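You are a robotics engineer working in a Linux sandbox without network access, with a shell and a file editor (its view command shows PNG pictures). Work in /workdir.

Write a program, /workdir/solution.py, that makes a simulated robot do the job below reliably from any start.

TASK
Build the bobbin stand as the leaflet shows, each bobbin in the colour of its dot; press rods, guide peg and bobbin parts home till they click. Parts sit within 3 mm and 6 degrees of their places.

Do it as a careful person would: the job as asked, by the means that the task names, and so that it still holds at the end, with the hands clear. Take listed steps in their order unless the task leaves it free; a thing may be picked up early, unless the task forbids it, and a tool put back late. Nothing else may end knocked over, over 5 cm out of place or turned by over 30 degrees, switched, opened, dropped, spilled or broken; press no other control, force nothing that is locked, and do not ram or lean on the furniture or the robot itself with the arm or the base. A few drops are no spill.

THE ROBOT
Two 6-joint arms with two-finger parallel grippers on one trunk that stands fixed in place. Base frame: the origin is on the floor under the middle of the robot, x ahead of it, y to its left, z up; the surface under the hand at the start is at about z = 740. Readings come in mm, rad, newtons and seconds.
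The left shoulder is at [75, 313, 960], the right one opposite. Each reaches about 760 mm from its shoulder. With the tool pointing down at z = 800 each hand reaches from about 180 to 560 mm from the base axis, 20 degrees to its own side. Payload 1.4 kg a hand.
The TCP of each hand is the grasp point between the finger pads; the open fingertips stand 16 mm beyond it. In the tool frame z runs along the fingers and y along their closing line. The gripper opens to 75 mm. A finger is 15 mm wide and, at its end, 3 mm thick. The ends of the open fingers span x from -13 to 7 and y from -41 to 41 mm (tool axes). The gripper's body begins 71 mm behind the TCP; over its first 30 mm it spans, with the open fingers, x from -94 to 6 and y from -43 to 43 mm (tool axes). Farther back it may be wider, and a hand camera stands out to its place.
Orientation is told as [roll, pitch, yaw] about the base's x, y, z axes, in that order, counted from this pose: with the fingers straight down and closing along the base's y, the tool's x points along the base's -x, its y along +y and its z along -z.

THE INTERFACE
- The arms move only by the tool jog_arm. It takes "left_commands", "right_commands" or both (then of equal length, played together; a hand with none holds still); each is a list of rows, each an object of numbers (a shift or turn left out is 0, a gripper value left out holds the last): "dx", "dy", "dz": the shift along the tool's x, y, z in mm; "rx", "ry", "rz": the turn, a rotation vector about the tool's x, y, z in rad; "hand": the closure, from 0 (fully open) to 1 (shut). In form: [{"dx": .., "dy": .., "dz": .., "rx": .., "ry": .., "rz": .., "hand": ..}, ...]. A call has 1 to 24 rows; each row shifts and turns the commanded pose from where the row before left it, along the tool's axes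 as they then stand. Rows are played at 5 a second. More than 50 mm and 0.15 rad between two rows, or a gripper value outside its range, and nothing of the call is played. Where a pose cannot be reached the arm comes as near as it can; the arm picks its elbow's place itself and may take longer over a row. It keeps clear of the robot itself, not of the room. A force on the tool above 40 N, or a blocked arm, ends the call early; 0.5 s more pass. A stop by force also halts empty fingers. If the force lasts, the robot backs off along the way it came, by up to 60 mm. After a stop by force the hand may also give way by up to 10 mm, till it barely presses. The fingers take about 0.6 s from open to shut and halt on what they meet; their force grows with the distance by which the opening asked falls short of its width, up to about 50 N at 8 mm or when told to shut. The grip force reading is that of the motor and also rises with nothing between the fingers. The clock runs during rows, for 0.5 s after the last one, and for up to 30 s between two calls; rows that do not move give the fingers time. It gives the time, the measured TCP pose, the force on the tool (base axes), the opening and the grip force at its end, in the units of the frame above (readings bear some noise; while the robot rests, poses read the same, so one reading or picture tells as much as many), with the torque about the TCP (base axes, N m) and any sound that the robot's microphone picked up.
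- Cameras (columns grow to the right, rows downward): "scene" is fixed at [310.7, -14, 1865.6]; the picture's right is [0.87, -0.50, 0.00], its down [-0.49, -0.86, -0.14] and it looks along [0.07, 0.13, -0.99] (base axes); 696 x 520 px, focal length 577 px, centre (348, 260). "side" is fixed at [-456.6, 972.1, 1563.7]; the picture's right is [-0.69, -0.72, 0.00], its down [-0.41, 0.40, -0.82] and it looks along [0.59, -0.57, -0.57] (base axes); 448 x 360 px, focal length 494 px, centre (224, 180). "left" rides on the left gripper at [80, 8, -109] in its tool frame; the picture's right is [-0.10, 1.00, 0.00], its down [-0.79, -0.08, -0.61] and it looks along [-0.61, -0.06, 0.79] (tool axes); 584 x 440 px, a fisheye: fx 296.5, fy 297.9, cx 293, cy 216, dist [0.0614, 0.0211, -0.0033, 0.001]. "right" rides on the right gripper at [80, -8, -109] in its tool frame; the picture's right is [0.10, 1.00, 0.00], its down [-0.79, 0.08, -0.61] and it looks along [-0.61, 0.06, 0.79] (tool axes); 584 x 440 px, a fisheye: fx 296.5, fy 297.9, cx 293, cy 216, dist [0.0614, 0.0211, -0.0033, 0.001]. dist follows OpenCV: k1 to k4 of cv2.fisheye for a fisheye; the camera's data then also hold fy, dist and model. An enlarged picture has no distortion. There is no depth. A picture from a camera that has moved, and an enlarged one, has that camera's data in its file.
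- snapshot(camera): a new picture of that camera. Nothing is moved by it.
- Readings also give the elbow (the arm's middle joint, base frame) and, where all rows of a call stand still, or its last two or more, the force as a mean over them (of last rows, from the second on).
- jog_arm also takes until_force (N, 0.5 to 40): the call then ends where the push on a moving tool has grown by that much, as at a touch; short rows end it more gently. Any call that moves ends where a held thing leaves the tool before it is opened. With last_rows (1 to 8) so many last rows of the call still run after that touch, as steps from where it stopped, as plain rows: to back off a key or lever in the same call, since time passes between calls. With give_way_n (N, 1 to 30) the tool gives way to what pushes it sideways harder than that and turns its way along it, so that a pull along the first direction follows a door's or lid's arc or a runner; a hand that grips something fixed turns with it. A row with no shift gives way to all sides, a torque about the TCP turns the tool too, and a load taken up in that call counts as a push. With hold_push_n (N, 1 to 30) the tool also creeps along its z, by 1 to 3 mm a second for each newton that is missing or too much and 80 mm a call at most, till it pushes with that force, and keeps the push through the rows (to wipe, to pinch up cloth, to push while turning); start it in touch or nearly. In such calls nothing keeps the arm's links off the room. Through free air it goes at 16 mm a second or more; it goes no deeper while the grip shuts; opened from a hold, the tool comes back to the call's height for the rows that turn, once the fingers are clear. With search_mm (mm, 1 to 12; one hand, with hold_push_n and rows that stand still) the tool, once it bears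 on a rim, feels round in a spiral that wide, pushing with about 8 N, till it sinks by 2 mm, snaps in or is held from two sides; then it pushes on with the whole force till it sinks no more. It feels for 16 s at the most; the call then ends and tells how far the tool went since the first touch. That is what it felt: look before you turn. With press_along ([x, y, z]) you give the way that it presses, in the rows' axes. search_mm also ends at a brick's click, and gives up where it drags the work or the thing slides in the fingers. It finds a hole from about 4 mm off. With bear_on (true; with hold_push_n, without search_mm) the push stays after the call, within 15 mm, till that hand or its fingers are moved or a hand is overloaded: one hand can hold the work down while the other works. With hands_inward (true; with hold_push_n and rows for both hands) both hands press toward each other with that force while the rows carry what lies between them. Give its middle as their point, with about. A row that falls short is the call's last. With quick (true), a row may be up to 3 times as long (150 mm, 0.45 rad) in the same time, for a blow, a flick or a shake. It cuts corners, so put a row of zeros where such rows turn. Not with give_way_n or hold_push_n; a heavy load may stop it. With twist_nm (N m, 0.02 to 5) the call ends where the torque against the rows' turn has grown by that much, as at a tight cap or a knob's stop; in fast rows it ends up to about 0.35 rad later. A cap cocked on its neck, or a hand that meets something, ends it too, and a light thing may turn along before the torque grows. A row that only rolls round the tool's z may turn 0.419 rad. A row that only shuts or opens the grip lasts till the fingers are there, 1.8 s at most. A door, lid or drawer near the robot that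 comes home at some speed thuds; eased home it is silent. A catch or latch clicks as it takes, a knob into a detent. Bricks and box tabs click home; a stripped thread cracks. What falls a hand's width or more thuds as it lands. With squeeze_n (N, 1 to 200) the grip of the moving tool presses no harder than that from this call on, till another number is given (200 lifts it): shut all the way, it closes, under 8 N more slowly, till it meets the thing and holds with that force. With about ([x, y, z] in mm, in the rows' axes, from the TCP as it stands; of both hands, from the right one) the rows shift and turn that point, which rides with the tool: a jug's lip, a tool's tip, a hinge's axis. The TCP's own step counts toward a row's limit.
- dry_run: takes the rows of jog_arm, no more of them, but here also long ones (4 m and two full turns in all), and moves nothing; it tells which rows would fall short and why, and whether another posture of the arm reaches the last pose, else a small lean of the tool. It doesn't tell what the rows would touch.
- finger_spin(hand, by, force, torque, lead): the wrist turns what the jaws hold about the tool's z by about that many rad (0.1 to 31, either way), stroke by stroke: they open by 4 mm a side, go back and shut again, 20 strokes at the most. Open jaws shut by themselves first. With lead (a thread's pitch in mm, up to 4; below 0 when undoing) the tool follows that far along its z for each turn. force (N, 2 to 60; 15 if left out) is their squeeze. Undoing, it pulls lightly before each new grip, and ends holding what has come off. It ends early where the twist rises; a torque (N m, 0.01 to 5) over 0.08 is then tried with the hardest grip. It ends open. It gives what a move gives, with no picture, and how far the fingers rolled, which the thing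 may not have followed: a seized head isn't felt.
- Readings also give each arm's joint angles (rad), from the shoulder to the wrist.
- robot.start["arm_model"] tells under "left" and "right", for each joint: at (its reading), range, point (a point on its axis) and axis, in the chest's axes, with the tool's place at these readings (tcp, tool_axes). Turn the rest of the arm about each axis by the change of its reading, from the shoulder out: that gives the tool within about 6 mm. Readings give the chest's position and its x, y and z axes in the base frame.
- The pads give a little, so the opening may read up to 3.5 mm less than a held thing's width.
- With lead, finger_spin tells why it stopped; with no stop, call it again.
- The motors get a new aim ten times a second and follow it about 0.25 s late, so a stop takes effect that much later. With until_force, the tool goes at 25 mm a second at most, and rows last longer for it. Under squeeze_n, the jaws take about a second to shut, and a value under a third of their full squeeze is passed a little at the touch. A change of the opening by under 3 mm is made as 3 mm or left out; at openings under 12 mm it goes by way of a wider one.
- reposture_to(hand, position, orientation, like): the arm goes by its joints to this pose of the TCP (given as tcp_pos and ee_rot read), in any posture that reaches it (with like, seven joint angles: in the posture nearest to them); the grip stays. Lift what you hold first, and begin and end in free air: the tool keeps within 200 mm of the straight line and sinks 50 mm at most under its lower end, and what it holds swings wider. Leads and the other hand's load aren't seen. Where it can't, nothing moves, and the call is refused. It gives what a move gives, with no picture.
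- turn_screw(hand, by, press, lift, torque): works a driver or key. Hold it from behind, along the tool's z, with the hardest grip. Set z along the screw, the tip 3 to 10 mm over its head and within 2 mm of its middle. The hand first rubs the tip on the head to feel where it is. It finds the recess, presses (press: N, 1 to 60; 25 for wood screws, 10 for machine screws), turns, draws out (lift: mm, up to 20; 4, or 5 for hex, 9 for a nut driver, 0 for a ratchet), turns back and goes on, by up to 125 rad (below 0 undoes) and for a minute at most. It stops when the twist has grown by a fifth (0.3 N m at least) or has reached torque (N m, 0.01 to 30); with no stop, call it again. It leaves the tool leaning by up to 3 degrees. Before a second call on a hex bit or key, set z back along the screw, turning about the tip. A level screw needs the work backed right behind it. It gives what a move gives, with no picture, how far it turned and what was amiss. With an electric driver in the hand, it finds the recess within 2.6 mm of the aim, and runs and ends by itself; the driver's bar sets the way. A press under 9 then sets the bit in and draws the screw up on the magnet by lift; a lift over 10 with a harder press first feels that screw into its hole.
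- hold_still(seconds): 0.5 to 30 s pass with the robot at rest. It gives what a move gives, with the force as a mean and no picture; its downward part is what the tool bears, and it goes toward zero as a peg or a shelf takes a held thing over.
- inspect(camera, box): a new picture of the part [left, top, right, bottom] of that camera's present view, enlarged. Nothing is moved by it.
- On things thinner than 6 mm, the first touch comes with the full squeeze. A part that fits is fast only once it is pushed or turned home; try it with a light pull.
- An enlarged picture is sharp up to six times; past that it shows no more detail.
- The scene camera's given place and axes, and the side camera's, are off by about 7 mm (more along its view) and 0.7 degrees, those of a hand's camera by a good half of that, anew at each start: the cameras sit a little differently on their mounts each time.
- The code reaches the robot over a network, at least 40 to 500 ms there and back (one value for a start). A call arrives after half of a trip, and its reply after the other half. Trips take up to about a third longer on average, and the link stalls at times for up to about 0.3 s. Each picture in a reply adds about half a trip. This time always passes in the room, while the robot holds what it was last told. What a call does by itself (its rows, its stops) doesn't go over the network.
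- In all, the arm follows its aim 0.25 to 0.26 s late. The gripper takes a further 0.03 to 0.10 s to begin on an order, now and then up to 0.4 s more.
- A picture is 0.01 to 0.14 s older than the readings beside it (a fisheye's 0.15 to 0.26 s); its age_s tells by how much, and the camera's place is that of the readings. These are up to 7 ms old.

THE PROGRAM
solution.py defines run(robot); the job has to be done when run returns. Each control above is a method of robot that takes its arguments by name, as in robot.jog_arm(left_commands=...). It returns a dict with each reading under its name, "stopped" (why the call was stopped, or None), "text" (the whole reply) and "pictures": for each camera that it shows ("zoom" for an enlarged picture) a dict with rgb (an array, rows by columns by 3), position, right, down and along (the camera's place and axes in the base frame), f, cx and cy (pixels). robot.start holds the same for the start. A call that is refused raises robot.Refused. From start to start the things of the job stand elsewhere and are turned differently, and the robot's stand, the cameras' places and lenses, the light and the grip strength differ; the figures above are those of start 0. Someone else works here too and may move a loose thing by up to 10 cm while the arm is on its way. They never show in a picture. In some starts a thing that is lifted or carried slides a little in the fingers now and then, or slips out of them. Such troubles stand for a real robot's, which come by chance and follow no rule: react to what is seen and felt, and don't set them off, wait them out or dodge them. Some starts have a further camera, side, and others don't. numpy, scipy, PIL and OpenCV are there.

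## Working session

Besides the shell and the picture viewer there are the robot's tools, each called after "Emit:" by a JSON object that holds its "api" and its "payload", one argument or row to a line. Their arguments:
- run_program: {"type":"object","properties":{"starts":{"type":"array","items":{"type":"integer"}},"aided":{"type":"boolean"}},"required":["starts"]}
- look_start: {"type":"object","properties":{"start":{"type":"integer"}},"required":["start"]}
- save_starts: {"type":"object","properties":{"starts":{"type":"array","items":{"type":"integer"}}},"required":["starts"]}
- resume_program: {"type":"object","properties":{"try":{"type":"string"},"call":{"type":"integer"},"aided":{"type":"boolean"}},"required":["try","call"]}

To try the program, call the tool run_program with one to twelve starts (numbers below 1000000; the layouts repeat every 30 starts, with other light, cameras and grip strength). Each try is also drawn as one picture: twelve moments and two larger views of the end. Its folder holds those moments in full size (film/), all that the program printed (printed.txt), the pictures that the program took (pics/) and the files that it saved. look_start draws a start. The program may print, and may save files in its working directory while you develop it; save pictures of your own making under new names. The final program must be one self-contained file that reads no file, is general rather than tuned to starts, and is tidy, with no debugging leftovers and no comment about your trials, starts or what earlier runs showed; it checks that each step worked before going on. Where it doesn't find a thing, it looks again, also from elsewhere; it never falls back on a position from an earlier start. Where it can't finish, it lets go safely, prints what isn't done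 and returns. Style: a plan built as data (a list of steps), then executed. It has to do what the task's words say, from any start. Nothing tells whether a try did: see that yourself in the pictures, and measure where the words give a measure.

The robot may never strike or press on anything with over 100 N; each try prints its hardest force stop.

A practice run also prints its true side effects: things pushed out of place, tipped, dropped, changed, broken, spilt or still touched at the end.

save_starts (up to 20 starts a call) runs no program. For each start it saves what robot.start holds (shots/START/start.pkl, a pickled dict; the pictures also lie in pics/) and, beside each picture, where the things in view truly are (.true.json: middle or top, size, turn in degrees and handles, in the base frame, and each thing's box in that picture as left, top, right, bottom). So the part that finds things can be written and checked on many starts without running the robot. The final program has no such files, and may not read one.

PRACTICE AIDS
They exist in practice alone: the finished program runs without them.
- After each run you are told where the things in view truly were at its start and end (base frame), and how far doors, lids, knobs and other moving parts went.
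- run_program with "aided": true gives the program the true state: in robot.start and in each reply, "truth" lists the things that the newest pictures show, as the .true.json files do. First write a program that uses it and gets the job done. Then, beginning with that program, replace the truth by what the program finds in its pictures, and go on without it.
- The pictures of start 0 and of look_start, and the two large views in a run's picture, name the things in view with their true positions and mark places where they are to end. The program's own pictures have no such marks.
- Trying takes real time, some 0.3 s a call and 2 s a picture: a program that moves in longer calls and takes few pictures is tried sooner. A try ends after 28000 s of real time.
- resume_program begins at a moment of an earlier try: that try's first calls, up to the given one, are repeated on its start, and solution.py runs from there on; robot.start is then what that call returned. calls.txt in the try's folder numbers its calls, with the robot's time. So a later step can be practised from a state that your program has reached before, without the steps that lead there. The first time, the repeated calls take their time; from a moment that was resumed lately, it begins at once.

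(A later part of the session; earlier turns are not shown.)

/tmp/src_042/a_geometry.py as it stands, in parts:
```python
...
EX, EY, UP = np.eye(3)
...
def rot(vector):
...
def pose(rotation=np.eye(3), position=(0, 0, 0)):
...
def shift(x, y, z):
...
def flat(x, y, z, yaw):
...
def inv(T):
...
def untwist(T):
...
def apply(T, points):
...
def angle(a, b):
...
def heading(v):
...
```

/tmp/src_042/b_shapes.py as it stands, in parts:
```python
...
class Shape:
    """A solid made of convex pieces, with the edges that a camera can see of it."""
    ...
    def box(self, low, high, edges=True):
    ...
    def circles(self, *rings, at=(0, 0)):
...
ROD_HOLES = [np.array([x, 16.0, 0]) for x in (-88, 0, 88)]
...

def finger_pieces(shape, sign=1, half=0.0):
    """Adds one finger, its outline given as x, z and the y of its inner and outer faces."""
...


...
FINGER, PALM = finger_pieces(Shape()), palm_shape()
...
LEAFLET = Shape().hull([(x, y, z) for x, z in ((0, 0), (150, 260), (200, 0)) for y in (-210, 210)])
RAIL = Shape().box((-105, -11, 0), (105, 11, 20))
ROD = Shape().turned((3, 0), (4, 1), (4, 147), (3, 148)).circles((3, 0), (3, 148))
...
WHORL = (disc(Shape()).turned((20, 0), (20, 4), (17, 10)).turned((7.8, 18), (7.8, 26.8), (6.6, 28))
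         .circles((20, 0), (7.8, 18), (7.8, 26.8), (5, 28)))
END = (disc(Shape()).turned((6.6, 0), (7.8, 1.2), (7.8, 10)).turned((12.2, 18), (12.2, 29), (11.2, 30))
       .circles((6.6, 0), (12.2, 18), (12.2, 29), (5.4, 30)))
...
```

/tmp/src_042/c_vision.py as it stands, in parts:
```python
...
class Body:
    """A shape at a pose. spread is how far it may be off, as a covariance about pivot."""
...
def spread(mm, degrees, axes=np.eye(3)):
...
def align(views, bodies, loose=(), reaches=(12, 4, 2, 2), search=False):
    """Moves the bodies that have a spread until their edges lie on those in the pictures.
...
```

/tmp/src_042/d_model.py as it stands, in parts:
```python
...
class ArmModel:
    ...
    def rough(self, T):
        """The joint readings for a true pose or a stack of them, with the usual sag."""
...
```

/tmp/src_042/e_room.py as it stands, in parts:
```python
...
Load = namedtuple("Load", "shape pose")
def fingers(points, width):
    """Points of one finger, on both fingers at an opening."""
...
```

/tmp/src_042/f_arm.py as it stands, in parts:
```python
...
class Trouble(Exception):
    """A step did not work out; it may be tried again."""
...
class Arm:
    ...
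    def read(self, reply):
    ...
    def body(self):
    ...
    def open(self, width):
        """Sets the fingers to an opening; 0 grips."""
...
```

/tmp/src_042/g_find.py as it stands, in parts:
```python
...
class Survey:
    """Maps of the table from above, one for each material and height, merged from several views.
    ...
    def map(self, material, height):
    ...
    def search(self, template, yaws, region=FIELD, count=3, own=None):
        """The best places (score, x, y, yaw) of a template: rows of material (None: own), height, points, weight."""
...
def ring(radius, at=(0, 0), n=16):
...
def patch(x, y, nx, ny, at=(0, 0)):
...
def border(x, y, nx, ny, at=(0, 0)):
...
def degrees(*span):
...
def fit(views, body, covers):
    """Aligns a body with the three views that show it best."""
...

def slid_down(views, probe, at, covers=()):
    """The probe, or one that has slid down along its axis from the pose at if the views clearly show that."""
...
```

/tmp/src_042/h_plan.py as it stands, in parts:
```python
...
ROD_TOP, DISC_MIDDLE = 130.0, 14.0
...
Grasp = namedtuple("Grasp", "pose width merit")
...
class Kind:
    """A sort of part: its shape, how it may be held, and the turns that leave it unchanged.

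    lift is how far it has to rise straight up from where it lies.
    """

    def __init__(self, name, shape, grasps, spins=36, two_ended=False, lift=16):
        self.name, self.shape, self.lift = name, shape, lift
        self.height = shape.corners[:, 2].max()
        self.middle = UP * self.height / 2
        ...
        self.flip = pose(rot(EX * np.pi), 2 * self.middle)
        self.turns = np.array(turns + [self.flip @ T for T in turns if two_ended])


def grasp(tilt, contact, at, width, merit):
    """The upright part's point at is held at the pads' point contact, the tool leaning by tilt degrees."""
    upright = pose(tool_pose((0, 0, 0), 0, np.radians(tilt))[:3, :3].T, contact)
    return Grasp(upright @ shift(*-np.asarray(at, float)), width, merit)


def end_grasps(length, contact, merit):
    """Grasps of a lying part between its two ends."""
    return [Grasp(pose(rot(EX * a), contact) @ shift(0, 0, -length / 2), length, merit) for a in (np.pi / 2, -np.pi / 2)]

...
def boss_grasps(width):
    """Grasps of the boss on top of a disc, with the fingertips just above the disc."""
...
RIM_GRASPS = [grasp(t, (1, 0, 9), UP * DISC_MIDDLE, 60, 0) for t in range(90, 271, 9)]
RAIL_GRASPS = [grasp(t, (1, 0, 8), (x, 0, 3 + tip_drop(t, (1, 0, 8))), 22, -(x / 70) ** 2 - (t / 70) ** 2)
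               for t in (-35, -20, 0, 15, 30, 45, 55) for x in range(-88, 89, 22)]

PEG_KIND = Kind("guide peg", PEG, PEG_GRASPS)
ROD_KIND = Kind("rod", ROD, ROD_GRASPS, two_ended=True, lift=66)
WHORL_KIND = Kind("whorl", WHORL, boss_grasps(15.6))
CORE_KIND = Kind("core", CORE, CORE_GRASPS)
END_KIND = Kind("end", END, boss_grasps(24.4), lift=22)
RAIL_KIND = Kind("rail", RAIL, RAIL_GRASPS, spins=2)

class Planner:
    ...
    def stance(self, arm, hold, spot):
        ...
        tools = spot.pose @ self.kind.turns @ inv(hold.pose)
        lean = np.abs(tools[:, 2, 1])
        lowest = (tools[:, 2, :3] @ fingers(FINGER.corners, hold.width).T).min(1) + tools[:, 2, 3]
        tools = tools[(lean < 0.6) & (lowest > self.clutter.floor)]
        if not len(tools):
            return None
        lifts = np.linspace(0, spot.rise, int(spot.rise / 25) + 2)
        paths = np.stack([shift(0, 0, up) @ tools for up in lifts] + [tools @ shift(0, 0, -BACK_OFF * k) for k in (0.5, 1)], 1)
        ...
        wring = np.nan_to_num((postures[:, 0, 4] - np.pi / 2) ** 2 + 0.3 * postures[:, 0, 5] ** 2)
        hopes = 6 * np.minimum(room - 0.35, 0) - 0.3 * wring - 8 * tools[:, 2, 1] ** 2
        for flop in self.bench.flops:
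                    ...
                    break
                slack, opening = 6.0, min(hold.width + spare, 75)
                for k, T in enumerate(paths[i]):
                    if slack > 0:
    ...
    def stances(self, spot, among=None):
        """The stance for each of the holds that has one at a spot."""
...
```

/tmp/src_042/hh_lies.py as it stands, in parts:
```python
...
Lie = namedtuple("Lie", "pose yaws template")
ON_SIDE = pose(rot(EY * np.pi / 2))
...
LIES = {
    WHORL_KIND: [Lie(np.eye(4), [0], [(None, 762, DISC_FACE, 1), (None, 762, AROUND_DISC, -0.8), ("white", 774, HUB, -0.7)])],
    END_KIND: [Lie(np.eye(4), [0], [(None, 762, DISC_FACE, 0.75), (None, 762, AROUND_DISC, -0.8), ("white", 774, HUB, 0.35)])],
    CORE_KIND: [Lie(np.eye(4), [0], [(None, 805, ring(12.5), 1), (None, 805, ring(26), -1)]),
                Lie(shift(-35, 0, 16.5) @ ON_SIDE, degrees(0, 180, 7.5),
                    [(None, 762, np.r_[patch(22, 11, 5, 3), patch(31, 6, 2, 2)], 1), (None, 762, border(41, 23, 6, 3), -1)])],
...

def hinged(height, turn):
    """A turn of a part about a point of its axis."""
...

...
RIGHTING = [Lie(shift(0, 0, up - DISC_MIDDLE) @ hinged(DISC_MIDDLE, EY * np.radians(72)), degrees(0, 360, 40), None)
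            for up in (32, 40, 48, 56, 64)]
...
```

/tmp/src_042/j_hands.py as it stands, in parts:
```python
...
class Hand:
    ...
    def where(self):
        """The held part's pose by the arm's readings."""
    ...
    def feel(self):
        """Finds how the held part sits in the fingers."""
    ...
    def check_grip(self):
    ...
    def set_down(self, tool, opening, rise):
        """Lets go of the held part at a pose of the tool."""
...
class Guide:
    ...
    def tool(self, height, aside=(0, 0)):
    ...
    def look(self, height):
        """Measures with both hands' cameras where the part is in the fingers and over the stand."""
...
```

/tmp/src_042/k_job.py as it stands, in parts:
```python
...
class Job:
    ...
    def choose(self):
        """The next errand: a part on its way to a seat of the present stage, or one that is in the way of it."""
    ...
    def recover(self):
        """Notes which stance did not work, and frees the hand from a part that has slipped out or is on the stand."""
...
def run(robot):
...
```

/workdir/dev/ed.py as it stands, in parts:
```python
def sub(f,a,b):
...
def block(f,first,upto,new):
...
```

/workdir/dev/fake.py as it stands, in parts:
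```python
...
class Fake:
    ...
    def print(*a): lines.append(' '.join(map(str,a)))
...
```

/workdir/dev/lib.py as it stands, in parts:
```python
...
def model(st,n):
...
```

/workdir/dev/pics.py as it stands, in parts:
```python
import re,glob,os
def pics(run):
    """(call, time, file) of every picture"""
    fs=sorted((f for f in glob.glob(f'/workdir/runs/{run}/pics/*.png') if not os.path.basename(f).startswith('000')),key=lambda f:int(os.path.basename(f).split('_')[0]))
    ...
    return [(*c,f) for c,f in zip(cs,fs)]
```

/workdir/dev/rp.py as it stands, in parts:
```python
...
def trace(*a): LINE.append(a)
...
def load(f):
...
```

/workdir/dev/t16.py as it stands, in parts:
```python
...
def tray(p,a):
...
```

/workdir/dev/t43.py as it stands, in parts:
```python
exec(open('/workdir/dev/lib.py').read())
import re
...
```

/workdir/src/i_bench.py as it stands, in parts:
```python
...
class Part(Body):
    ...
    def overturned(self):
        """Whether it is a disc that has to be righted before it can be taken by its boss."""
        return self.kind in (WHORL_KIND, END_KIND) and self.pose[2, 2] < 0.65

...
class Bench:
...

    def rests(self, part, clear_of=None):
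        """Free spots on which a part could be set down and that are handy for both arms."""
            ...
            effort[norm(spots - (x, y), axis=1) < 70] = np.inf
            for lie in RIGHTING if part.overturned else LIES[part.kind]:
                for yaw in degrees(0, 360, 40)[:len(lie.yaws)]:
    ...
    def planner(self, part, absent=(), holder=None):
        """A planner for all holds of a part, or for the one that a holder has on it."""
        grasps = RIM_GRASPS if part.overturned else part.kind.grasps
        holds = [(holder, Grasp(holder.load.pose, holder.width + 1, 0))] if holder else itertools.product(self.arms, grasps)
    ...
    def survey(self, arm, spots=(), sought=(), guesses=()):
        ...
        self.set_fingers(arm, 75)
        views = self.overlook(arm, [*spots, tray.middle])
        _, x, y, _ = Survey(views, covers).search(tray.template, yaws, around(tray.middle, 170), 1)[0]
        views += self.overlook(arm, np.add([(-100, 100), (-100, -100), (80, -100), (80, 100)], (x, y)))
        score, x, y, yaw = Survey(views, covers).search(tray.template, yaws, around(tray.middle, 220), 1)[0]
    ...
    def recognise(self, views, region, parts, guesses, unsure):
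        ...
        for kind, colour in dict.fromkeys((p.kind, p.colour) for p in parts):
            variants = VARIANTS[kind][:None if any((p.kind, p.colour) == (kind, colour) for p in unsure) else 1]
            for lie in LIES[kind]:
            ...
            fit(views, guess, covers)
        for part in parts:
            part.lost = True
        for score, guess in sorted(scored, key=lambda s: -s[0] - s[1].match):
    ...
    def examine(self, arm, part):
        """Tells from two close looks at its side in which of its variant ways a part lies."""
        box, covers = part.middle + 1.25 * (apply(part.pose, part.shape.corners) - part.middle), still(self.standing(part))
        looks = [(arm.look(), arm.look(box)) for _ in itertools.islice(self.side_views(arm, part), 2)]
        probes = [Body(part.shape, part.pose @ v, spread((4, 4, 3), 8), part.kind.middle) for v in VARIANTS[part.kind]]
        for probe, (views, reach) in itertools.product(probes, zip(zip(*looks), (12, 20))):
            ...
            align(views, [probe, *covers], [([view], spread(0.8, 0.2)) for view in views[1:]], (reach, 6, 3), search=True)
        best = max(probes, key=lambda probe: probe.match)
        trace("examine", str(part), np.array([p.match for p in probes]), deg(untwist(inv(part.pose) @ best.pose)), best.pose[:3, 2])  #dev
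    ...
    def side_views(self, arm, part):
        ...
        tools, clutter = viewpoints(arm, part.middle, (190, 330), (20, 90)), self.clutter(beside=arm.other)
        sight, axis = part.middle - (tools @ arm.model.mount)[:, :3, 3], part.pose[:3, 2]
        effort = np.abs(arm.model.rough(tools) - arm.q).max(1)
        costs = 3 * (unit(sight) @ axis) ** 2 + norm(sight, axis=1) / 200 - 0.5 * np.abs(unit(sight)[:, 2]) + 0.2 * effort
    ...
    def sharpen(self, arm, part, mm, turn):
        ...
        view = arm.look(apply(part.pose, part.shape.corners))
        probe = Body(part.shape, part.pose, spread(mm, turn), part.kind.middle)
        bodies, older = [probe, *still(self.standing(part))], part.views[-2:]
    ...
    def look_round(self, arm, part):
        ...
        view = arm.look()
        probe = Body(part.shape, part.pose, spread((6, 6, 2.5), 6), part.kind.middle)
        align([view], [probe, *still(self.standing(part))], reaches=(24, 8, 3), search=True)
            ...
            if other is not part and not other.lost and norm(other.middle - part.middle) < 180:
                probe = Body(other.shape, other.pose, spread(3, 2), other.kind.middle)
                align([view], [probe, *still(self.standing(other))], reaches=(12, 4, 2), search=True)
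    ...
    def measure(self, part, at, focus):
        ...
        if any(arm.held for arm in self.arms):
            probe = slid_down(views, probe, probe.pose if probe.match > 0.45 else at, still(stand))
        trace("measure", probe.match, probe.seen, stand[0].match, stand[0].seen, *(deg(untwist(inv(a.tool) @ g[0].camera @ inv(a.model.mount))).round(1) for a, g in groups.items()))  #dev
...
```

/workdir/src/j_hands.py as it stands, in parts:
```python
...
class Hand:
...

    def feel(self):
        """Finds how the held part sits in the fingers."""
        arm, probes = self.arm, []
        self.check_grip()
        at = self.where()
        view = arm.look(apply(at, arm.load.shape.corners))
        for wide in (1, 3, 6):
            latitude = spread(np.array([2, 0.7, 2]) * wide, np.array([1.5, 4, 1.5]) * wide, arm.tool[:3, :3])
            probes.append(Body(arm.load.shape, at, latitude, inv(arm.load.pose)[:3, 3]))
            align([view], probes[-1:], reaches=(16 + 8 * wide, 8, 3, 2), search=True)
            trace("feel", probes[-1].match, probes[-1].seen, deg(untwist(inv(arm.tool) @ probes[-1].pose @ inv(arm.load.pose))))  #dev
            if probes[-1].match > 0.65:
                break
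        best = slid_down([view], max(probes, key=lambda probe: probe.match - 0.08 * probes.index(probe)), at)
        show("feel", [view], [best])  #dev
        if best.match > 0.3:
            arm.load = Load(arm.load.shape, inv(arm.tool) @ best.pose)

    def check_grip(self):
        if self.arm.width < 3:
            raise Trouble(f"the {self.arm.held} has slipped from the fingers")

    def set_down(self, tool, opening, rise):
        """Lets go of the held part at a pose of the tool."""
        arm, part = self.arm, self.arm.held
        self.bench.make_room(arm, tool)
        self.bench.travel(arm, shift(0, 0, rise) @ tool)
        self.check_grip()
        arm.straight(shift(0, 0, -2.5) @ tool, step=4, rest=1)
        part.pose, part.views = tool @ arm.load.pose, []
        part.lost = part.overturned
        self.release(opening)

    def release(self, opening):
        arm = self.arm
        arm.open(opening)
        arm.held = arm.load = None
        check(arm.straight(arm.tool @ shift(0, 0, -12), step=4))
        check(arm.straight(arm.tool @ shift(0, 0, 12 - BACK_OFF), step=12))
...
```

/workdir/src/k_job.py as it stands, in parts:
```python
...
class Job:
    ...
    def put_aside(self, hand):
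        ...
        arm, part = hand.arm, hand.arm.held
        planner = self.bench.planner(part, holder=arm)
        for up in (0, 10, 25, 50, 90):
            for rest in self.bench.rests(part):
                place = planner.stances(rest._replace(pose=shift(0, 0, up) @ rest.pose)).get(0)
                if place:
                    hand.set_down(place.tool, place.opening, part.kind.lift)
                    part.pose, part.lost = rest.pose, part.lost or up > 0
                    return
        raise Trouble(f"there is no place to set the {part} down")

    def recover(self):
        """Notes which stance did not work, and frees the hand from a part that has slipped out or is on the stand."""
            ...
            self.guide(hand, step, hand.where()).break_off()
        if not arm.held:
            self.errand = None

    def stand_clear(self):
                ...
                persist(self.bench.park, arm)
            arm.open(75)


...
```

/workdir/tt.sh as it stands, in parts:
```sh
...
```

View /tmp/s.png

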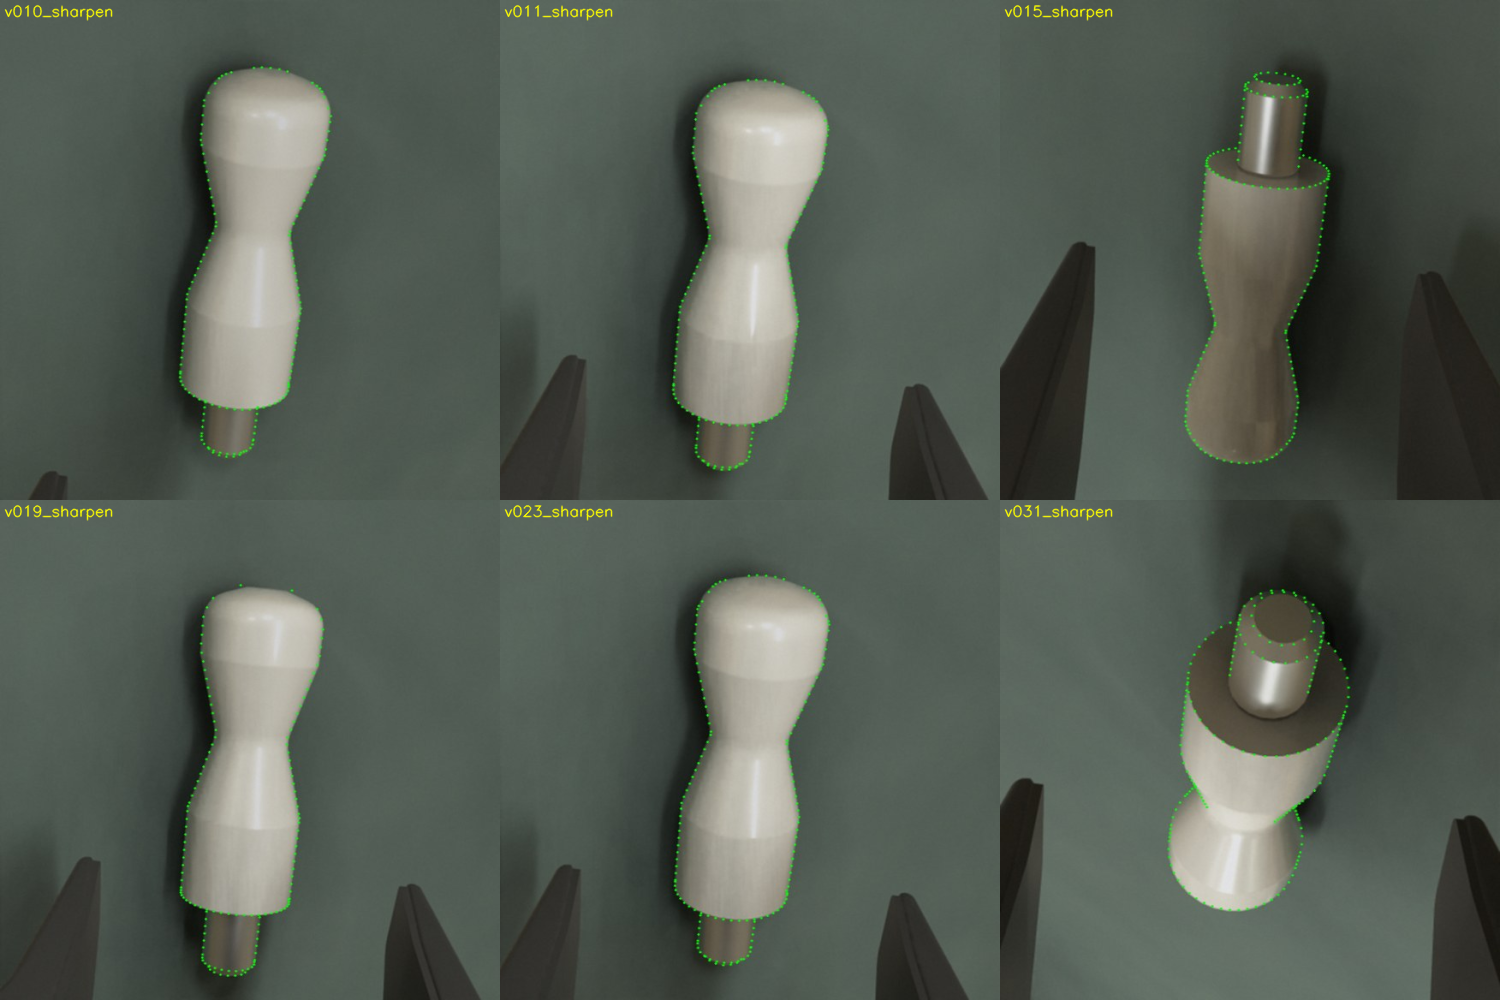

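```bash
cd /workdir && grep -E "guess guide peg|^examine" runs/042_start65/trace.txt | grep -v spare | head -8 | cut -c1-150; cat > dev/t72.py <<'E'
exec(open('dev/rp.py').read())
job=unpickle('042_start65',114); b=job.bench; peg=b.parts[0]
x,y,ax,ay=map(float,sys.argv[1:5])
peg.pose=flat(x,y,740,np.arctan2(ay,ax))@LIES[PEG_KIND][0].pose
for k in range(5):
    st,part,m=job.choose(); T=m.pick.tool
    print(str(part),m.arm.name,round(m.score,2),tilt_of(T),'lean',np.degrees(np.arcsin(T[2,1])).round(1),'open',m.pick.opening,'tips',[(apply(T,fingers(FINGER.corners,w))[:,2].min()-740).round(1) for w in (m.grasp.width,m.pick.opening)],m.grasp.pose[:3,3],m.arm.model.rough(T))
    b.flops.append(T)
E
```

```text
  guess guide peg 0.92 0.53 [ 649.1  -167.12  748.8 ] 
examine guide peg [0.82 0.47 0.74 0.13 0.13 0.13] [-0.19 -0.18 -1.95 -0.95 -1.17 -0.01] [ 0.04  1.   -0.  ]
  guess guide peg 0.95 0.69 [ 684.55 -238.67  747.37] 
examine guide peg [0.8  0.32 0.15 0.17 0.15 0.13] [-0.82  1.91 -1.3  -0.05 -0.01 -0.02] [-0.04  1.   -0.  ]
  guess guide peg 0.94 0.61 [ 684.02 -239.08  748.08] 
examine guide peg [0.81 0.35 0.15 0.15 0.1  0.15] [-1.27  0.29 -0.57 -1.73 -0.19 -0.05] [-0.04  1.   -0.01]
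  guess guide peg 0.95 0.57 [ 684.16 -239.5   748.6 ] 
examine guide peg [0.78 0.44 0.13 0.14 0.15 0.18] [-0.89  1.6  -0.04 -0.18  0.15 -0.02] [-0.03  1.   -0.01]
```

```bash
cd /workdir && python dev/t72.py 684 -239 -0.04 1
```

```text
guide peg right -3.96 0 lean 30.0 open 42 tips [np.float64(0.8), np.float64(-5.2)] [-20.    0.   13.5] [-0.02  1.2   0.98  0.47  1.52  1.51]
guide peg right -4.72 -10 lean -30.0 open 42 tips [np.float64(0.1), np.float64(-5.9)] [21.68  0.   17.15] [ 0.2   1.31  0.78  0.6   1.81 -1.44]
guide peg right -5.46 0 lean 30.0 open 42 tips [np.float64(0.8), np.float64(-5.2)] [-20.    0.   13.5] [-0.02  1.2   0.98  0.47  1.52  1.51]
guide peg right -6.22 -10 lean -30.0 open 42 tips [np.float64(0.1), np.float64(-5.9)] [21.68  0.   17.15] [ 0.2   1.31  0.78  0.6   1.81 -1.44]
guide peg right -6.96 0 lean 30.0 open 42 tips [np.float64(0.8), np.float64(-5.2)] [-20.    0.   13.5] [-0.02  1.2   0.98  0.47  1.52  1.51]
```

```bash
cd /workdir && grep -h -B3 -A1 "^SHORT" runs/042_start{68,78}/trace.txt | cut -c1-260; echo; ./tt.sh 042_start77 $(grep TROUBLE runs/042_start77/trace.txt | grep -n "tray" | cut -d: -f1) 14 | cut -c1-100; grep -E "^tray|guess purple whorl|examine|DROP" runs/042_start68/trace.txt | head -24 | cut -c1-150
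```

```text
DROP purple whorl [450.73 121.78 942.89] [0.37 0.93 0.  ]
!! 588.9 thud None
TROUBLE dev drop of the purple whorl
SHORT row 2 (row 2: joint 4 at its end (1 is at the shoulder); short by 8.0 mm and 0.0 rad) [475.05 164.3  964.35] [ 303.75 -311.12 1007.76] [0.04 0.8  0.98 1.47 1.   1.22]
TROUBLE the left arm fell short
--
sharpen purple core 0.72 0.56 967 [ 0.43  0.31  0.01 -0.   -0.02 -0.  ]
   pic 98
settle [-0.7   0.3  -1.05  0.15 -0.37  0.06] 1.3
SHORT row 1 (row 1: the arm would meet the robot's body; short by 6.0 mm and 0.0 rad) [ 223.29 -206.61  806.03] [ 309.29 -309.95 1191.65] [ 1.26  0.93  1.15  0.57  1.45 -0.23]
TROUBLE the left arm fell short
--
!! 1563.5 thud None
TROUBLE dev drop of the orange end
  followed [-4. -2. -6. -2. -1. -5.]
SHORT row 4 (row 4: joint 4 at its end (1 is at the shoulder); short by 10.0 mm and 0.0 rad) [ 279.23  114.7  1086.48] [ 306.13 -308.89 1008.9 ] [ 0.67  0.09  1.28  1.53  1.51 -0.11]
TROUBLE the left arm fell short


calibrate right [-0.14 -0.29 -0.36 -0.07 0.02 0.03] [1.18 2.2 0.79 0.67 1.79 2.14 0.74]
 followed [-1. 5. -10. 4. -11. -7.]
mount right 0.94 [-0.04 -0.03 0.02 -0.01 -0.02 -0.06]
 spotted 0.95 1.0 208
calibrate right [-0.35 -0.82 0.33 0.06 0.01 -0.19] [1.4 1.98 0.79 0.7 1.63 2.64 0.8 1.31]
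 plank moved by 0.11
 followed [1. -7. 10. -2. 8. 3.]
 followed [0. 10. -10. 4. -4. -2.]
 followed [-2. -5. 1. -4. -1. 1.]
 followed [-3. 6. -7. 4. 1. -4.]
 followed [1. -8. 10. -2. 1. -1.]
tray 0.39 0.3 334.0 -164.0 94.0
TROUBLE the right tray is not to be seen

tray 1.05 0.95 374.0 392.0 96.0
  guess purple whorl 0.99 0.91 [368.64 436.1  762.05] 
tray 1.08 0.77 378.0 -258.0 276.0
examine guide peg [0.83 0.26 0.19 0.16 0.17 0.4 ] [-0.79  0.24  1.61  0.28 -1.47 -0.01] [-0.28  0.96 -0.  ]
DROP purple whorl [450.73 121.78 942.89] [0.37 0.93 0.  ]
tray 1.09 0.95 374.0 392.0 96.0
tray 1.02 0.95 376.0 392.0 96.0
tray 1.07 0.8 378.0 -260.0 276.0
tray 1.09 0.9 374.0 392.0 96.0
tray 1.0 0.96 376.0 392.0 96.0
tray 1.08 0.81 378.0 -260.0 276.0
tray 1.05 0.96 374.0 392.0 96.0
  guess purple whorl 0.99 0.85 [532.08  70.78 751.33] 
examine purple whorl [0.88 0.27 0.17 0.15 0.17 0.15 0.18 0.61 0.14 0.11 0.15 0.16 0.13 0.12] [ 1.18 -1.68 -3.09  0.03  0.3  -0.  ] [ 0. -0. -1.]
tray 1.09 0.96 374.0 392.0 276.0
  guess purple whorl 0.99 0.84 [526.66 117.05 754.77] 
examine purple whorl [0.85 0.19 0.2  0.85 0.18 0.15 0.86 0.6  0.15 0.21 0.13 0.11 0.1  0.11] [ 2.14  1.97 -0.95  0.31 -0.21  0.1 ] [-0.  0.  1.]
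DROP orange core [ 311.58 -261.97  883.49] [-0.47  0.88 -0.01]
tray 1.09 0.82 376.0 -258.0 276.0
examine orange core [0.73] [-1.78 -0.82  0.13  0.37 -0.76 -0.01] [-0.37  0.93  0.  ]
tray 1.09 0.77 378.0 -258.0 276.0
examine purple core [0.78] [-1.78  0.66  0.51  0.22  0.64 -0.  ] [ 0. -0.  1.]
DROP orange end [343.65 281.02 830.71] [0.04 0.02 1.  ]
tray 1.08 0.96 376.0 392.0 96.0
```

```bash
cd /workdir && grep -E "^tray" runs/042_start77/trace.txt | head -4; python - <<'E'
import sys,glob; sys.path.insert(0,'dev')
from pics import pics
P=pics('042_start77'); c=int(sorted(glob.glob('runs/042_start77/c*.pkl'))[0][-8:-4])
L=[x for cc,t,x in P if cc<c and 'right' in x.split('/')[-1]]
print([x.split('/')[-1] for x in L[-14:]])
import subprocess
P=pics('042_start68'); M=[x for cc,t,x in P if t>589][:5]; print(M)
subprocess.run(['python','dev/sheet.py','/tmp/s.png','4',*L[-12:-4],*M[1:5]])
E
```

```text
tray 1.08 0.93 432.0 270.0 276.0
tray 0.39 0.3 334.0 -164.0 94.0
tray 0.79 0.91 450.0 -412.0 274.0
tray 1.06 0.8 450.0 -414.0 274.0
['090_right.png', '091_right.png', '095_right.png', '098_right.png', '100_right.png', '102_right.png', '105_right.png', '108_right.png', '111_right.png', '113_right.png', '116_right.png', '118_right.png', '121_right.png', '124_right.png']
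['/workdir/runs/042_start68/pics/357_scene.png', '/workdir/runs/042_start68/pics/361_left.png', '/workdir/runs/042_start68/pics/363_left.png', '/workdir/runs/042_start68/pics/365_left.png', '/workdir/runs/042_start68/pics/367_left.png']
```

View /tmp/s.png

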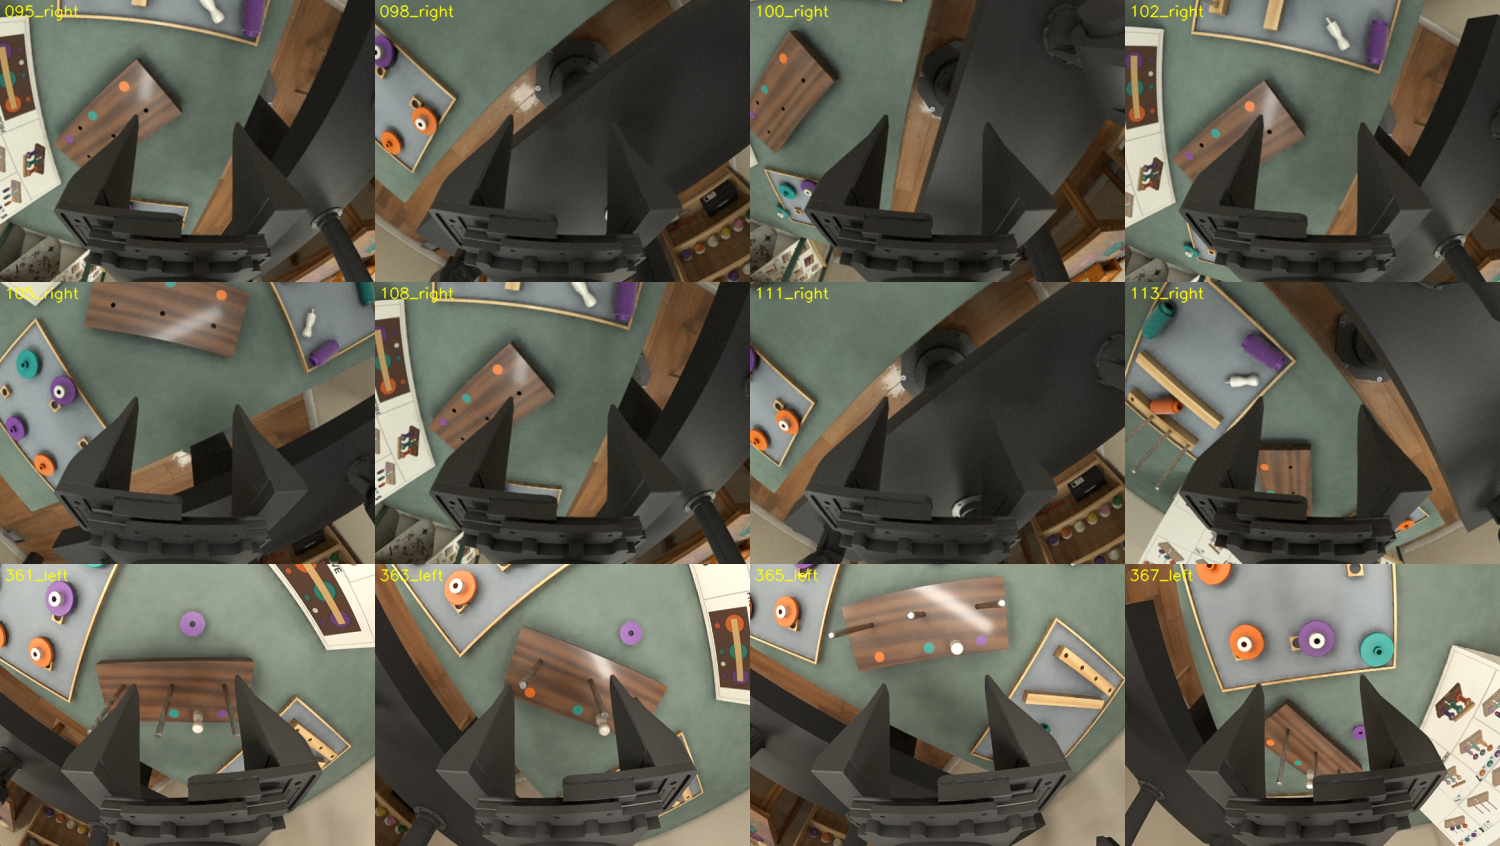

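```bash
cd /workdir && cat dev/ed.py dev/truth.py; python - <<'E'
import sys; sys.path.insert(0,'dev')
from truth import things
import numpy as np
R=[]
for s in range(20):
    T=things(s); T=T.values() if isinstance(T,dict) else T
    R.append([[*t['centre'][:2]] for t in T if 'tray' in t['name']])
for r in R: print(np.round(r).astype(int).tolist(),end=' ')
E
```

```text
def sub(f,a,b):
    f='/workdir/src/'+f if '/' not in f else f
    s=open(f).read(); assert s.count(a)==1,(f,s.count(a),a); open(f,'w').write(s.replace(a,b))
def block(f,first,upto,new):
    f='/workdir/src/'+f; s=open(f).read(); a=s.index(first); b=s.index(upto,a+1) if upto else len(s); open(f,'w').write(s[:a]+new+s[b:])
import json, pickle, numpy as np
def things(s):
    import glob
    T={}
    for f in glob.glob(f'shots/{s}/pics/000_*.true.json'):
        for t in json.load(open(f))['things']: T[(t['name'],tuple(t['centre']))]=t
    return list(T.values())
if __name__=='__main__':
  for s in range(20):
    T=things(s); P=[t for t in T if 'plank' in t['name']][0]; a=np.radians(P['yaw']); R=np.array([[np.cos(a),-np.sin(a)],[np.sin(a),np.cos(a)]])
    H=np.array([[-88,16],[0,16],[88,16],[44,-40]])@R.T+P['centre'][:2]
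    d=lambda p,s: np.linalg.norm(np.atleast_2d(p)[:,:2]-[60,300*s],axis=1).astype(int).tolist()
    g=lambda n: np.array([t['centre'] for t in T if n in t['name']])
    print(s,'holes R',d(H,-1),'L',d(H,1),'| R: rod',d(g('rod'),-1),'peg',d(g('peg'),-1),'core',d([t['centre'] for t in T if t['name'].endswith('core')],-1),'rail',d(g('rail'),-1),'| L: whorl',d(g('whorl'),1),'end',d([t['centre'] for t in T if t['name'].endswith('end')],1))
[[348, 483]] [[399, 340]] [[390, 442]] [[392, -362]] [[438, 394]] [[427, -210]] [[393, 434]] [[453, 378]] [[389, -262]] [[385, 385]] [[397, 350]] [[485, 462]] [[393, -241]] [[426, -224]] [[388, 452]] [[482, 375]] [[402, -212]] [[442, -404]] [[320, -343]] [[466, 437]] 
```

```bash
cd /workdir && cat > /tmp/e1.py <<'E'
import sys; sys.path.insert(0,'/workdir/dev')
from ed import *
# shapes
sub('b_shapes.py','''def finger_pieces(''','''def rail_shape():
    """The edges of its ends and holes count threefold, since they alone tell where it is and which way up."""
    shape = Shape().box((-105, -11, 0), (105, 11, 20))
    shape.lines += 2 * [(a, b) for a, b in shape.lines if a[0] == b[0]]
    for hole in 3 * ROD_HOLES:
        shape.circles((4.8, 0), at=(hole[0], 0))
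    return shape


def finger_pieces(''')
sub('b_shapes.py','RAIL = Shape().box((-105, -11, 0), (105, 11, 20))','RAIL = rail_shape()')
# slides
block('g_find.py','def slid_down(',None,'''def evidence(body, doubt=0.3):
    return body.seen * (body.match - doubt)


def slid(views, kind, probe, at, covers=()):
    """The probe, or one that has slid along its axis from the pose at if the views clearly show that."""
    ways = [way for way in (kind.axis, -kind.axis) if at[2, :3] @ way < 0.3]
    slides = itertools.product(ways, range(10, int(np.ptp(kind.shape.corners @ kind.axis) / 3), 6))
    others = [Body(kind.shape, at @ shift(*way * mm), spread(2.2, 2), probe.pivot) for way, mm in slides]
    for other in others:
        align(views, [other, *covers], reaches=(20, 6, 3, 2), search=True)
    if others: trace("  slides", np.array([evidence(body, 0.3 if body is probe else 0.38) for body in [probe, *others]]).round())  #dev
    return max([probe, *others], key=lambda body: evidence(body, 0.3 if body is probe else 0.38))
''')
# kinds
sub('h_plan.py','''    lift is how far it has to rise straight up from where it lies.
    """

    def __init__(self, name, shape, grasps, spins=36, two_ended=False, lift=16):
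        self.name, self.shape, self.lift = name, shape, lift
''','''    lift is how far it has to rise straight up from where it lies, and play is how freely it may roll, pitch and yaw there.
    A part that has righting grasps cannot be taken by the others once it is overturned.
    """

    def __init__(self, name, shape, grasps, righting=(), spins=36, two_ended=False, lift=16, axis=UP, play=(1, 1, 1)):
        self.name, self.shape, self.righting, self.lift, self.axis, self.play = name, shape, righting, lift, axis, play
''')
sub('h_plan.py','''        self.turns = np.array(turns + [self.flip @ T for T in turns if two_ended])

''','''        self.turns = np.array(turns + [self.flip @ T for T in turns if two_ended])

    def probe(self, at, mm, turn):
        """A body to be aligned with a part that lies within about mm and turn degrees of the pose at."""
        return Body(self.shape, at, spread(mm, np.multiply(turn, self.play), rot(UP * heading(at[:3, 0]))), self.middle)


def hinged(height, turn):
    """A turn of a part about a point of its axis."""
    return shift(0, 0, height) @ pose(rot(np.asarray(turn, float))) @ shift(0, 0, -height)

''')
sub('h_plan.py','''for x in range(-88, 89, 22)]
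''','''for x in range(-88, 89, 22)]
ROLLS = [hinged(10, EX * roll) for roll in degrees(0, 360, 90)]
ROLLED_GRASPS = [Grasp(g.pose @ roll, width, g.merit) for g in RAIL_GRASPS if g.merit > -0.6
                 for roll, width in zip(ROLLS[1:], (20, 22, 20))]
''')
sub('h_plan.py','Kind("whorl", WHORL, boss_grasps(15.6))','Kind("whorl", WHORL, boss_grasps(15.6), RIM_GRASPS)')
sub('h_plan.py','Kind("end", END, boss_grasps(24.4), lift=22)','Kind("end", END, boss_grasps(24.4), RIM_GRASPS, lift=22)')
sub('h_plan.py','Kind("rail", RAIL, RAIL_GRASPS, spins=2)','Kind("rail", RAIL, RAIL_GRASPS, ROLLED_GRASPS, spins=2, axis=EX, play=(0.05, 0.4, 0.6))')
sub('h_plan.py','''        lean = np.abs(tools[:, 2, 1])
        lowest = (tools[:, 2, :3] @ fingers(FINGER.corners, hold.width).T).min(1) + tools[:, 2, 3]
        tools = tools[(lean < 0.6) & (lowest > self.clutter.floor)]
        if not len(tools):
            return None
''','''        leans = np.abs(tools[:, 2, 1])
        gaps = (tools[:, 2, :3] @ fingers(FINGER.corners, hold.width).T).min(1) + tools[:, 2, 3] - self.clutter.floor
        possible = (leans < (0.9 if self.kind is RAIL_KIND else 0.6)) & (gaps > 0)
        if not possible.any():
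            return None
        tools, leans, gaps = tools[possible], leans[possible], gaps[possible]
''')
sub('h_plan.py','- 8 * tools[:, 2, 1] ** 2','- 8 * leans ** 2')
sub('h_plan.py','''                slack, opening = 6.0, min(hold.width + spare, 75)
''','''                opening = min(hold.width + spare, 75)
                slack = 6.0 * (gaps[i] - leans[i] * (opening - hold.width) / 2 > -1)
''')
# lies
block('hh_lies.py','def hinged(',None,'''# Where a part may also come to lie after a fall: a disc on its rim, the peg on an end.
ON_RIM = Lie(shift(-DISC_MIDDLE, 0, 30) @ ON_SIDE, degrees(0, 180, 10), [(None, 774, patch(1, 22, 2, 7), 1), (None, 774, border(27, 40, 4, 4), -1)])
ON_END = Lie(np.eye(4), [0], [("ivory", 792, ring(5), 1), ("ivory", 792, ring(19), -1)])
ODD_LIES = {WHORL_KIND: [ON_RIM], END_KIND: [ON_RIM], PEG_KIND: [ON_END]}

# Other ways in which a part may lie when, from above, it seems to lie in the first one.
TUMBLED = [hinged(DISC_MIDDLE, (x, y, 0)) @ hinged(DISC_MIDDLE, EX * flip) for flip in (0, np.pi) for x, y in [(0, 0), *ring(0.45, n=6)]]
VARIANTS = {
    WHORL_KIND: TUMBLED, END_KIND: TUMBLED, CORE_KIND: [np.eye(4)],
    RAIL_KIND: [shift(along, 0, 0) @ roll for along in (0, -13, 13, -26, 26, -39, 39) for roll in ROLLS],
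    PEG_KIND: [shift(0, 0, along) @ hinged(37, EX * flip) for along in (0, -12, 12) for flip in (0, np.pi)],
    ROD_KIND: [np.eye(4), *(hinged(74 + 74 * np.sign(pitch), EY * pitch) for pitch in (-0.3, -0.18, -0.07, 0.07, 0.18, 0.3))]}


def poised(kind, turn, heights):
    """Ways to hold a part with any turn, its lowest point at some heights over the table."""
    at = pose(turn) @ shift(*-kind.middle)
    return [Lie(shift(0, 0, up - apply(at, kind.shape.corners)[:, 2].min()) @ at, degrees(0, 360, 40), None) for up in heights]


def righting(kind, at):
    """Ways to let go of an overturned part, leaning so far that it tips over the right way; failing that, a disc is only moved."""
    if kind is RAIL_KIND:
        return poised(kind, rot(EX * (angle(at[:3, 2], UP) - 1.0)), (4, 8, 14, 22))
    return poised(kind, rot(EY * np.radians(72)), (2, 10, 18, 26, 34)) + [poised(kind, rot(EY * np.pi), [0])[0]._replace(yaws=[0])]
''')
# bench
sub('i_bench.py','''        """Whether it is a disc that has to be righted before it can be taken by its boss."""
        return self.kind in (WHORL_KIND, END_KIND) and self.pose[2, 2] < 0.65''','''        return bool(self.kind.righting) and self.pose[2, 2] < 0.65''')
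sub('i_bench.py','def rests(self, part, clear_of=None):','def rests(self, part, clear_of=None, lies=None):')
sub('i_bench.py','for lie in RIGHTING if part.overturned else LIES[part.kind]:','for lie in lies or (righting(part.kind, part.pose) if part.overturned else LIES[part.kind]):')
sub('i_bench.py','grasps = RIM_GRASPS if part.overturned','grasps = part.kind.righting if part.overturned')
sub('i_bench.py','''        views = self.overlook(arm, [*spots, tray.middle])
        _, x, y, _ = Survey(views, covers).search(tray.template, yaws, around(tray.middle, 170), 1)[0]
''','''        if arm.name in self.fixtures:
            views, (x, y) = self.overlook(arm, spots), self.fixtures[arm.name].pose[:2, 3]
        else:
            views = self.overlook(arm, patch(0, 80, 1, 2, tray.middle))
            _, x, y, _ = Survey(views, covers).search(tray.template, yaws, around(tray.middle, 170), 1)[0]
''')
block('i_bench.py','''            variants = VARIANTS[kind][:None''','''        for part in parts:
            part.lost = True''','''            odd = any((p.kind, p.colour) == (kind, colour) for p in unsure)
            for lie in LIES[kind] + ODD_LIES.get(kind, []) * odd:
                for score, x, y, yaw in survey.search(lie.template, lie.yaws, region, 3, colour):
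                    at = flat(x, y, self.support((x, y)), yaw) @ lie.pose
                    scored += [(score, Part(kind, colour, at @ v)) for v in VARIANTS[kind][:None if odd else 1] if score > 0.5]
        for _, guess in scored:
            guess.spread = guess.kind.probe(guess.pose, (4, 4, 3), {PEG_KIND: 10, ROD_KIND: 2}.get(guess.kind, 5)).spread
            fit(views, guess, covers)
''')
sub('i_bench.py','''        """Tells from two close looks at its side in which of its variant ways a part lies."""''','''        """Tells from close looks at its sides in which of its variant ways a part lies."""''')
sub('i_bench.py','itertools.islice(self.side_views(arm, part), 2)]','itertools.islice(self.side_views(arm, part), 2 + (part.kind is RAIL_KIND))]')
sub('i_bench.py','probes = [Body(part.shape, part.pose @ v, spread((4, 4, 3), 8), part.kind.middle) for v in VARIANTS[part.kind]]','probes = [part.kind.probe(part.pose @ v, (4, 4, 3), 8) for v in VARIANTS[part.kind]]')
sub('i_bench.py','best = max(probes, key=lambda probe: probe.match)','best = max(probes, key=lambda probe: evidence(probe, 0.5) if part.kind is RAIL_KIND else probe.match)')
sub('i_bench.py','[:, :3, 3], part.pose[:3, 2]\n','[:, :3, 3], part.pose[:3, :3] @ part.kind.axis\n')
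sub('i_bench.py','probe = Body(part.shape, part.pose, spread(mm, turn), part.kind.middle)','probe = part.kind.probe(part.pose, mm, turn)')
sub('i_bench.py','probe = Body(part.shape, part.pose, spread((6, 6, 2.5), 6), part.kind.middle)','probe = part.kind.probe(part.pose, (6, 6, 2.5), 6)')
sub('i_bench.py','probe = Body(other.shape, other.pose, spread(3, 2), other.kind.middle)','probe = other.kind.probe(other.pose, 3, 2)')
sub('i_bench.py','probe = slid_down(views, probe,','probe = slid(views, part.kind, probe,')
# hands
block('j_hands.py','    def feel(self):','    def check_grip(self):','''    def feel(self):
        """Finds how the held part sits in the fingers."""
        self.check_grip()
        best = self.inspect(self.where())
        if best.match < 0.5:
            best = max(best, self.inspect(self.grope()), key=lambda probe: probe.match)
        if best.match > 0.35:
            self.arm.load = Load(best.shape, inv(self.arm.tool) @ best.pose)

    def probe(self, at, mm, turn):
        """A body for the held part, which may have slid and pivoted between the pads."""
        latitude = spread((mm, 0.7, mm), (1.5, turn, 1.5), self.arm.tool[:3, :3])
        return Body(self.arm.load.shape, at, latitude, apply(inv(at), self.arm.tool[:3, 3]))

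    def inspect(self, at):
        """The held part as an enlarged picture shows it near the pose at."""
        view, probes = self.arm.look(apply(at, self.arm.load.shape.corners)), []
        for wide in (1, 3):
            probes.append(self.probe(at, 2 * wide, 4 * wide))
            align([view], probes[-1:], reaches=(16 + 8 * wide, 8, 3, 2), search=True)
            trace("feel", probes[-1].match, probes[-1].seen, deg(untwist(inv(self.arm.tool) @ probes[-1].pose @ inv(self.arm.load.pose))))  #dev
            if probes[-1].match > 0.65:
                break
        best = slid([view], self.arm.held.kind, max(probes, key=lambda probe: probe.match - 0.08 * probes.index(probe)), at)
        show("feel", [view], [best])  #dev
        return best

    def grope(self):
        """The likeliest pose of a held part that has shifted far between the pads."""
        arm, view = self.arm, self.arm.look()
        shifts = itertools.product((-14, 0, 14), (-14, 0, 14), degrees(-45, 46, 15))
        probes = [self.probe(arm.tool @ shift(x, 0, z) @ hinged(10, EY * turn) @ arm.load.pose, 5, 6) for x, z, turn in shifts]
        for probe in probes:
            align([view], [probe], reaches=(18, 5, 2), search=True)
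        trace("grope", np.sort([evidence(p) for p in probes])[::-1][:6].round(), deg(untwist(inv(arm.tool) @ max(probes, key=evidence).pose @ inv(arm.load.pose))))  #dev
        return max(probes, key=evidence).pose

''')
sub('j_hands.py','''        part.pose, part.views = tool @ arm.load.pose, []
        part.lost = part.overturned
''','''        part.pose, part.lost, part.views = tool @ arm.load.pose, part.overturned, []
''')
block('k_job.py','        planner = self.bench.planner(part, holder=arm)\n        for up','    def recover(self):','''        planner = self.bench.planner(part, holder=arm)
        for up, lies in itertools.product((0, 10, 25, 50, 90), (None, poised(part.kind, hand.where()[:3, :3], [3]))):
            for rest in self.bench.rests(part, lies=lies):
                place = planner.stances(rest._replace(pose=shift(0, 0, up) @ rest.pose)).get(0)
                if place:
                    hand.set_down(place.tool, place.opening, part.kind.lift)
                    part.pose, part.lost = rest.pose, True
                    return
        raise Trouble(f"there is no place to set the {part} down")

''')
sub('k_job.py','''            arm.open(75)
''','''            if not arm.held:
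                arm.open(75)
''')
E
python /tmp/e1.py && cat src/a_geometry.py | sed -n 1,75p; python - <<'E'
import glob,re,collections,numpy as np
D=collections.defaultdict(list)
for f in glob.glob('/workdir/runs/04[02]_start*/trace.txt'):
    k=None; run=[]
    for l in open(f):
        if l.startswith('==='): k=next(x for x in ('peg','rod','whorl','core','end','rail') if x in l)
        if l.startswith('feel'): run.append(float(l.split()[1]))
        elif run: D[k].append(max(run)); run=[]
for k,v in D.items(): print(k,len(v),np.percentile(v,[0,2,5,10,25,50]).round(2),(np.array(v)<.5).sum())
E
```

```text
"""Builds the bobbin stand. Lengths are in mm, angles in rad, poses are 4x4 matrices."""
import base64
import contextlib
import copy
import functools
import itertools
import re
from collections import namedtuple

import cv2
import numpy as np
from scipy.spatial import ConvexHull
from scipy.spatial.distance import cdist
from scipy.spatial.transform import Rotation

# ------------------------------------------------------------------ geometry

EX, EY, UP = np.eye(3)
TABLE, TRAY, PLANK_TOP = 740.0, 746.0, 770.0
norm = np.linalg.norm


def unit(v):
    v = np.asarray(v, float)
    return v / np.maximum(norm(v, axis=-1, keepdims=True), 1e-12)


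def rot(vector):
    return cv2.Rodrigues(np.asarray(vector, float))[0]


def pose(rotation=np.eye(3), position=(0, 0, 0)):
    T = np.eye(4)
    T[:3, :3], T[:3, 3] = rotation, position
    return T


def shift(x, y, z):
    return pose(position=(x, y, z))


def flat(x, y, z, yaw):
    return pose(rot(UP * yaw), (x, y, z))


def inv(T):
    return pose(T[:3, :3].T, -T[:3, :3].T @ T[:3, 3])


def twist(v):
    return pose(rot(v[3:]), v[:3])


def untwist(T):
    return np.r_[T[:3, 3], Rotation.from_matrix(T[:3, :3]).as_rotvec()]


def apply(T, points):
    return np.asarray(points, float) @ T[:3, :3].T + T[:3, 3]


def orthogonal(matrix):
    u, _, v = np.linalg.svd(matrix)
    return u @ v


def angle(a, b):
    return np.arctan2(norm(np.cross(a, b)), np.dot(a, b))


def swing(a, b):
    """The smallest rotation that takes direction a to direction b."""
    return rot(unit(np.cross(a, b)) * angle(a, b))


peg 66 [0.61 0.65 0.66 0.67 0.72 0.78] 0
rod 141 [0.38 0.63 0.75 0.84 0.9  0.96] 2
whorl 137 [0.74 0.76 0.79 0.81 0.85 0.88] 0
core 156 [0.18 0.19 0.5  0.58 0.64 0.68] 8
end 132 [0.12 0.18 0.23 0.72 0.76 0.8 ] 8
rail 57 [0.22 0.31 0.41 0.63 0.81 0.94] 5
```

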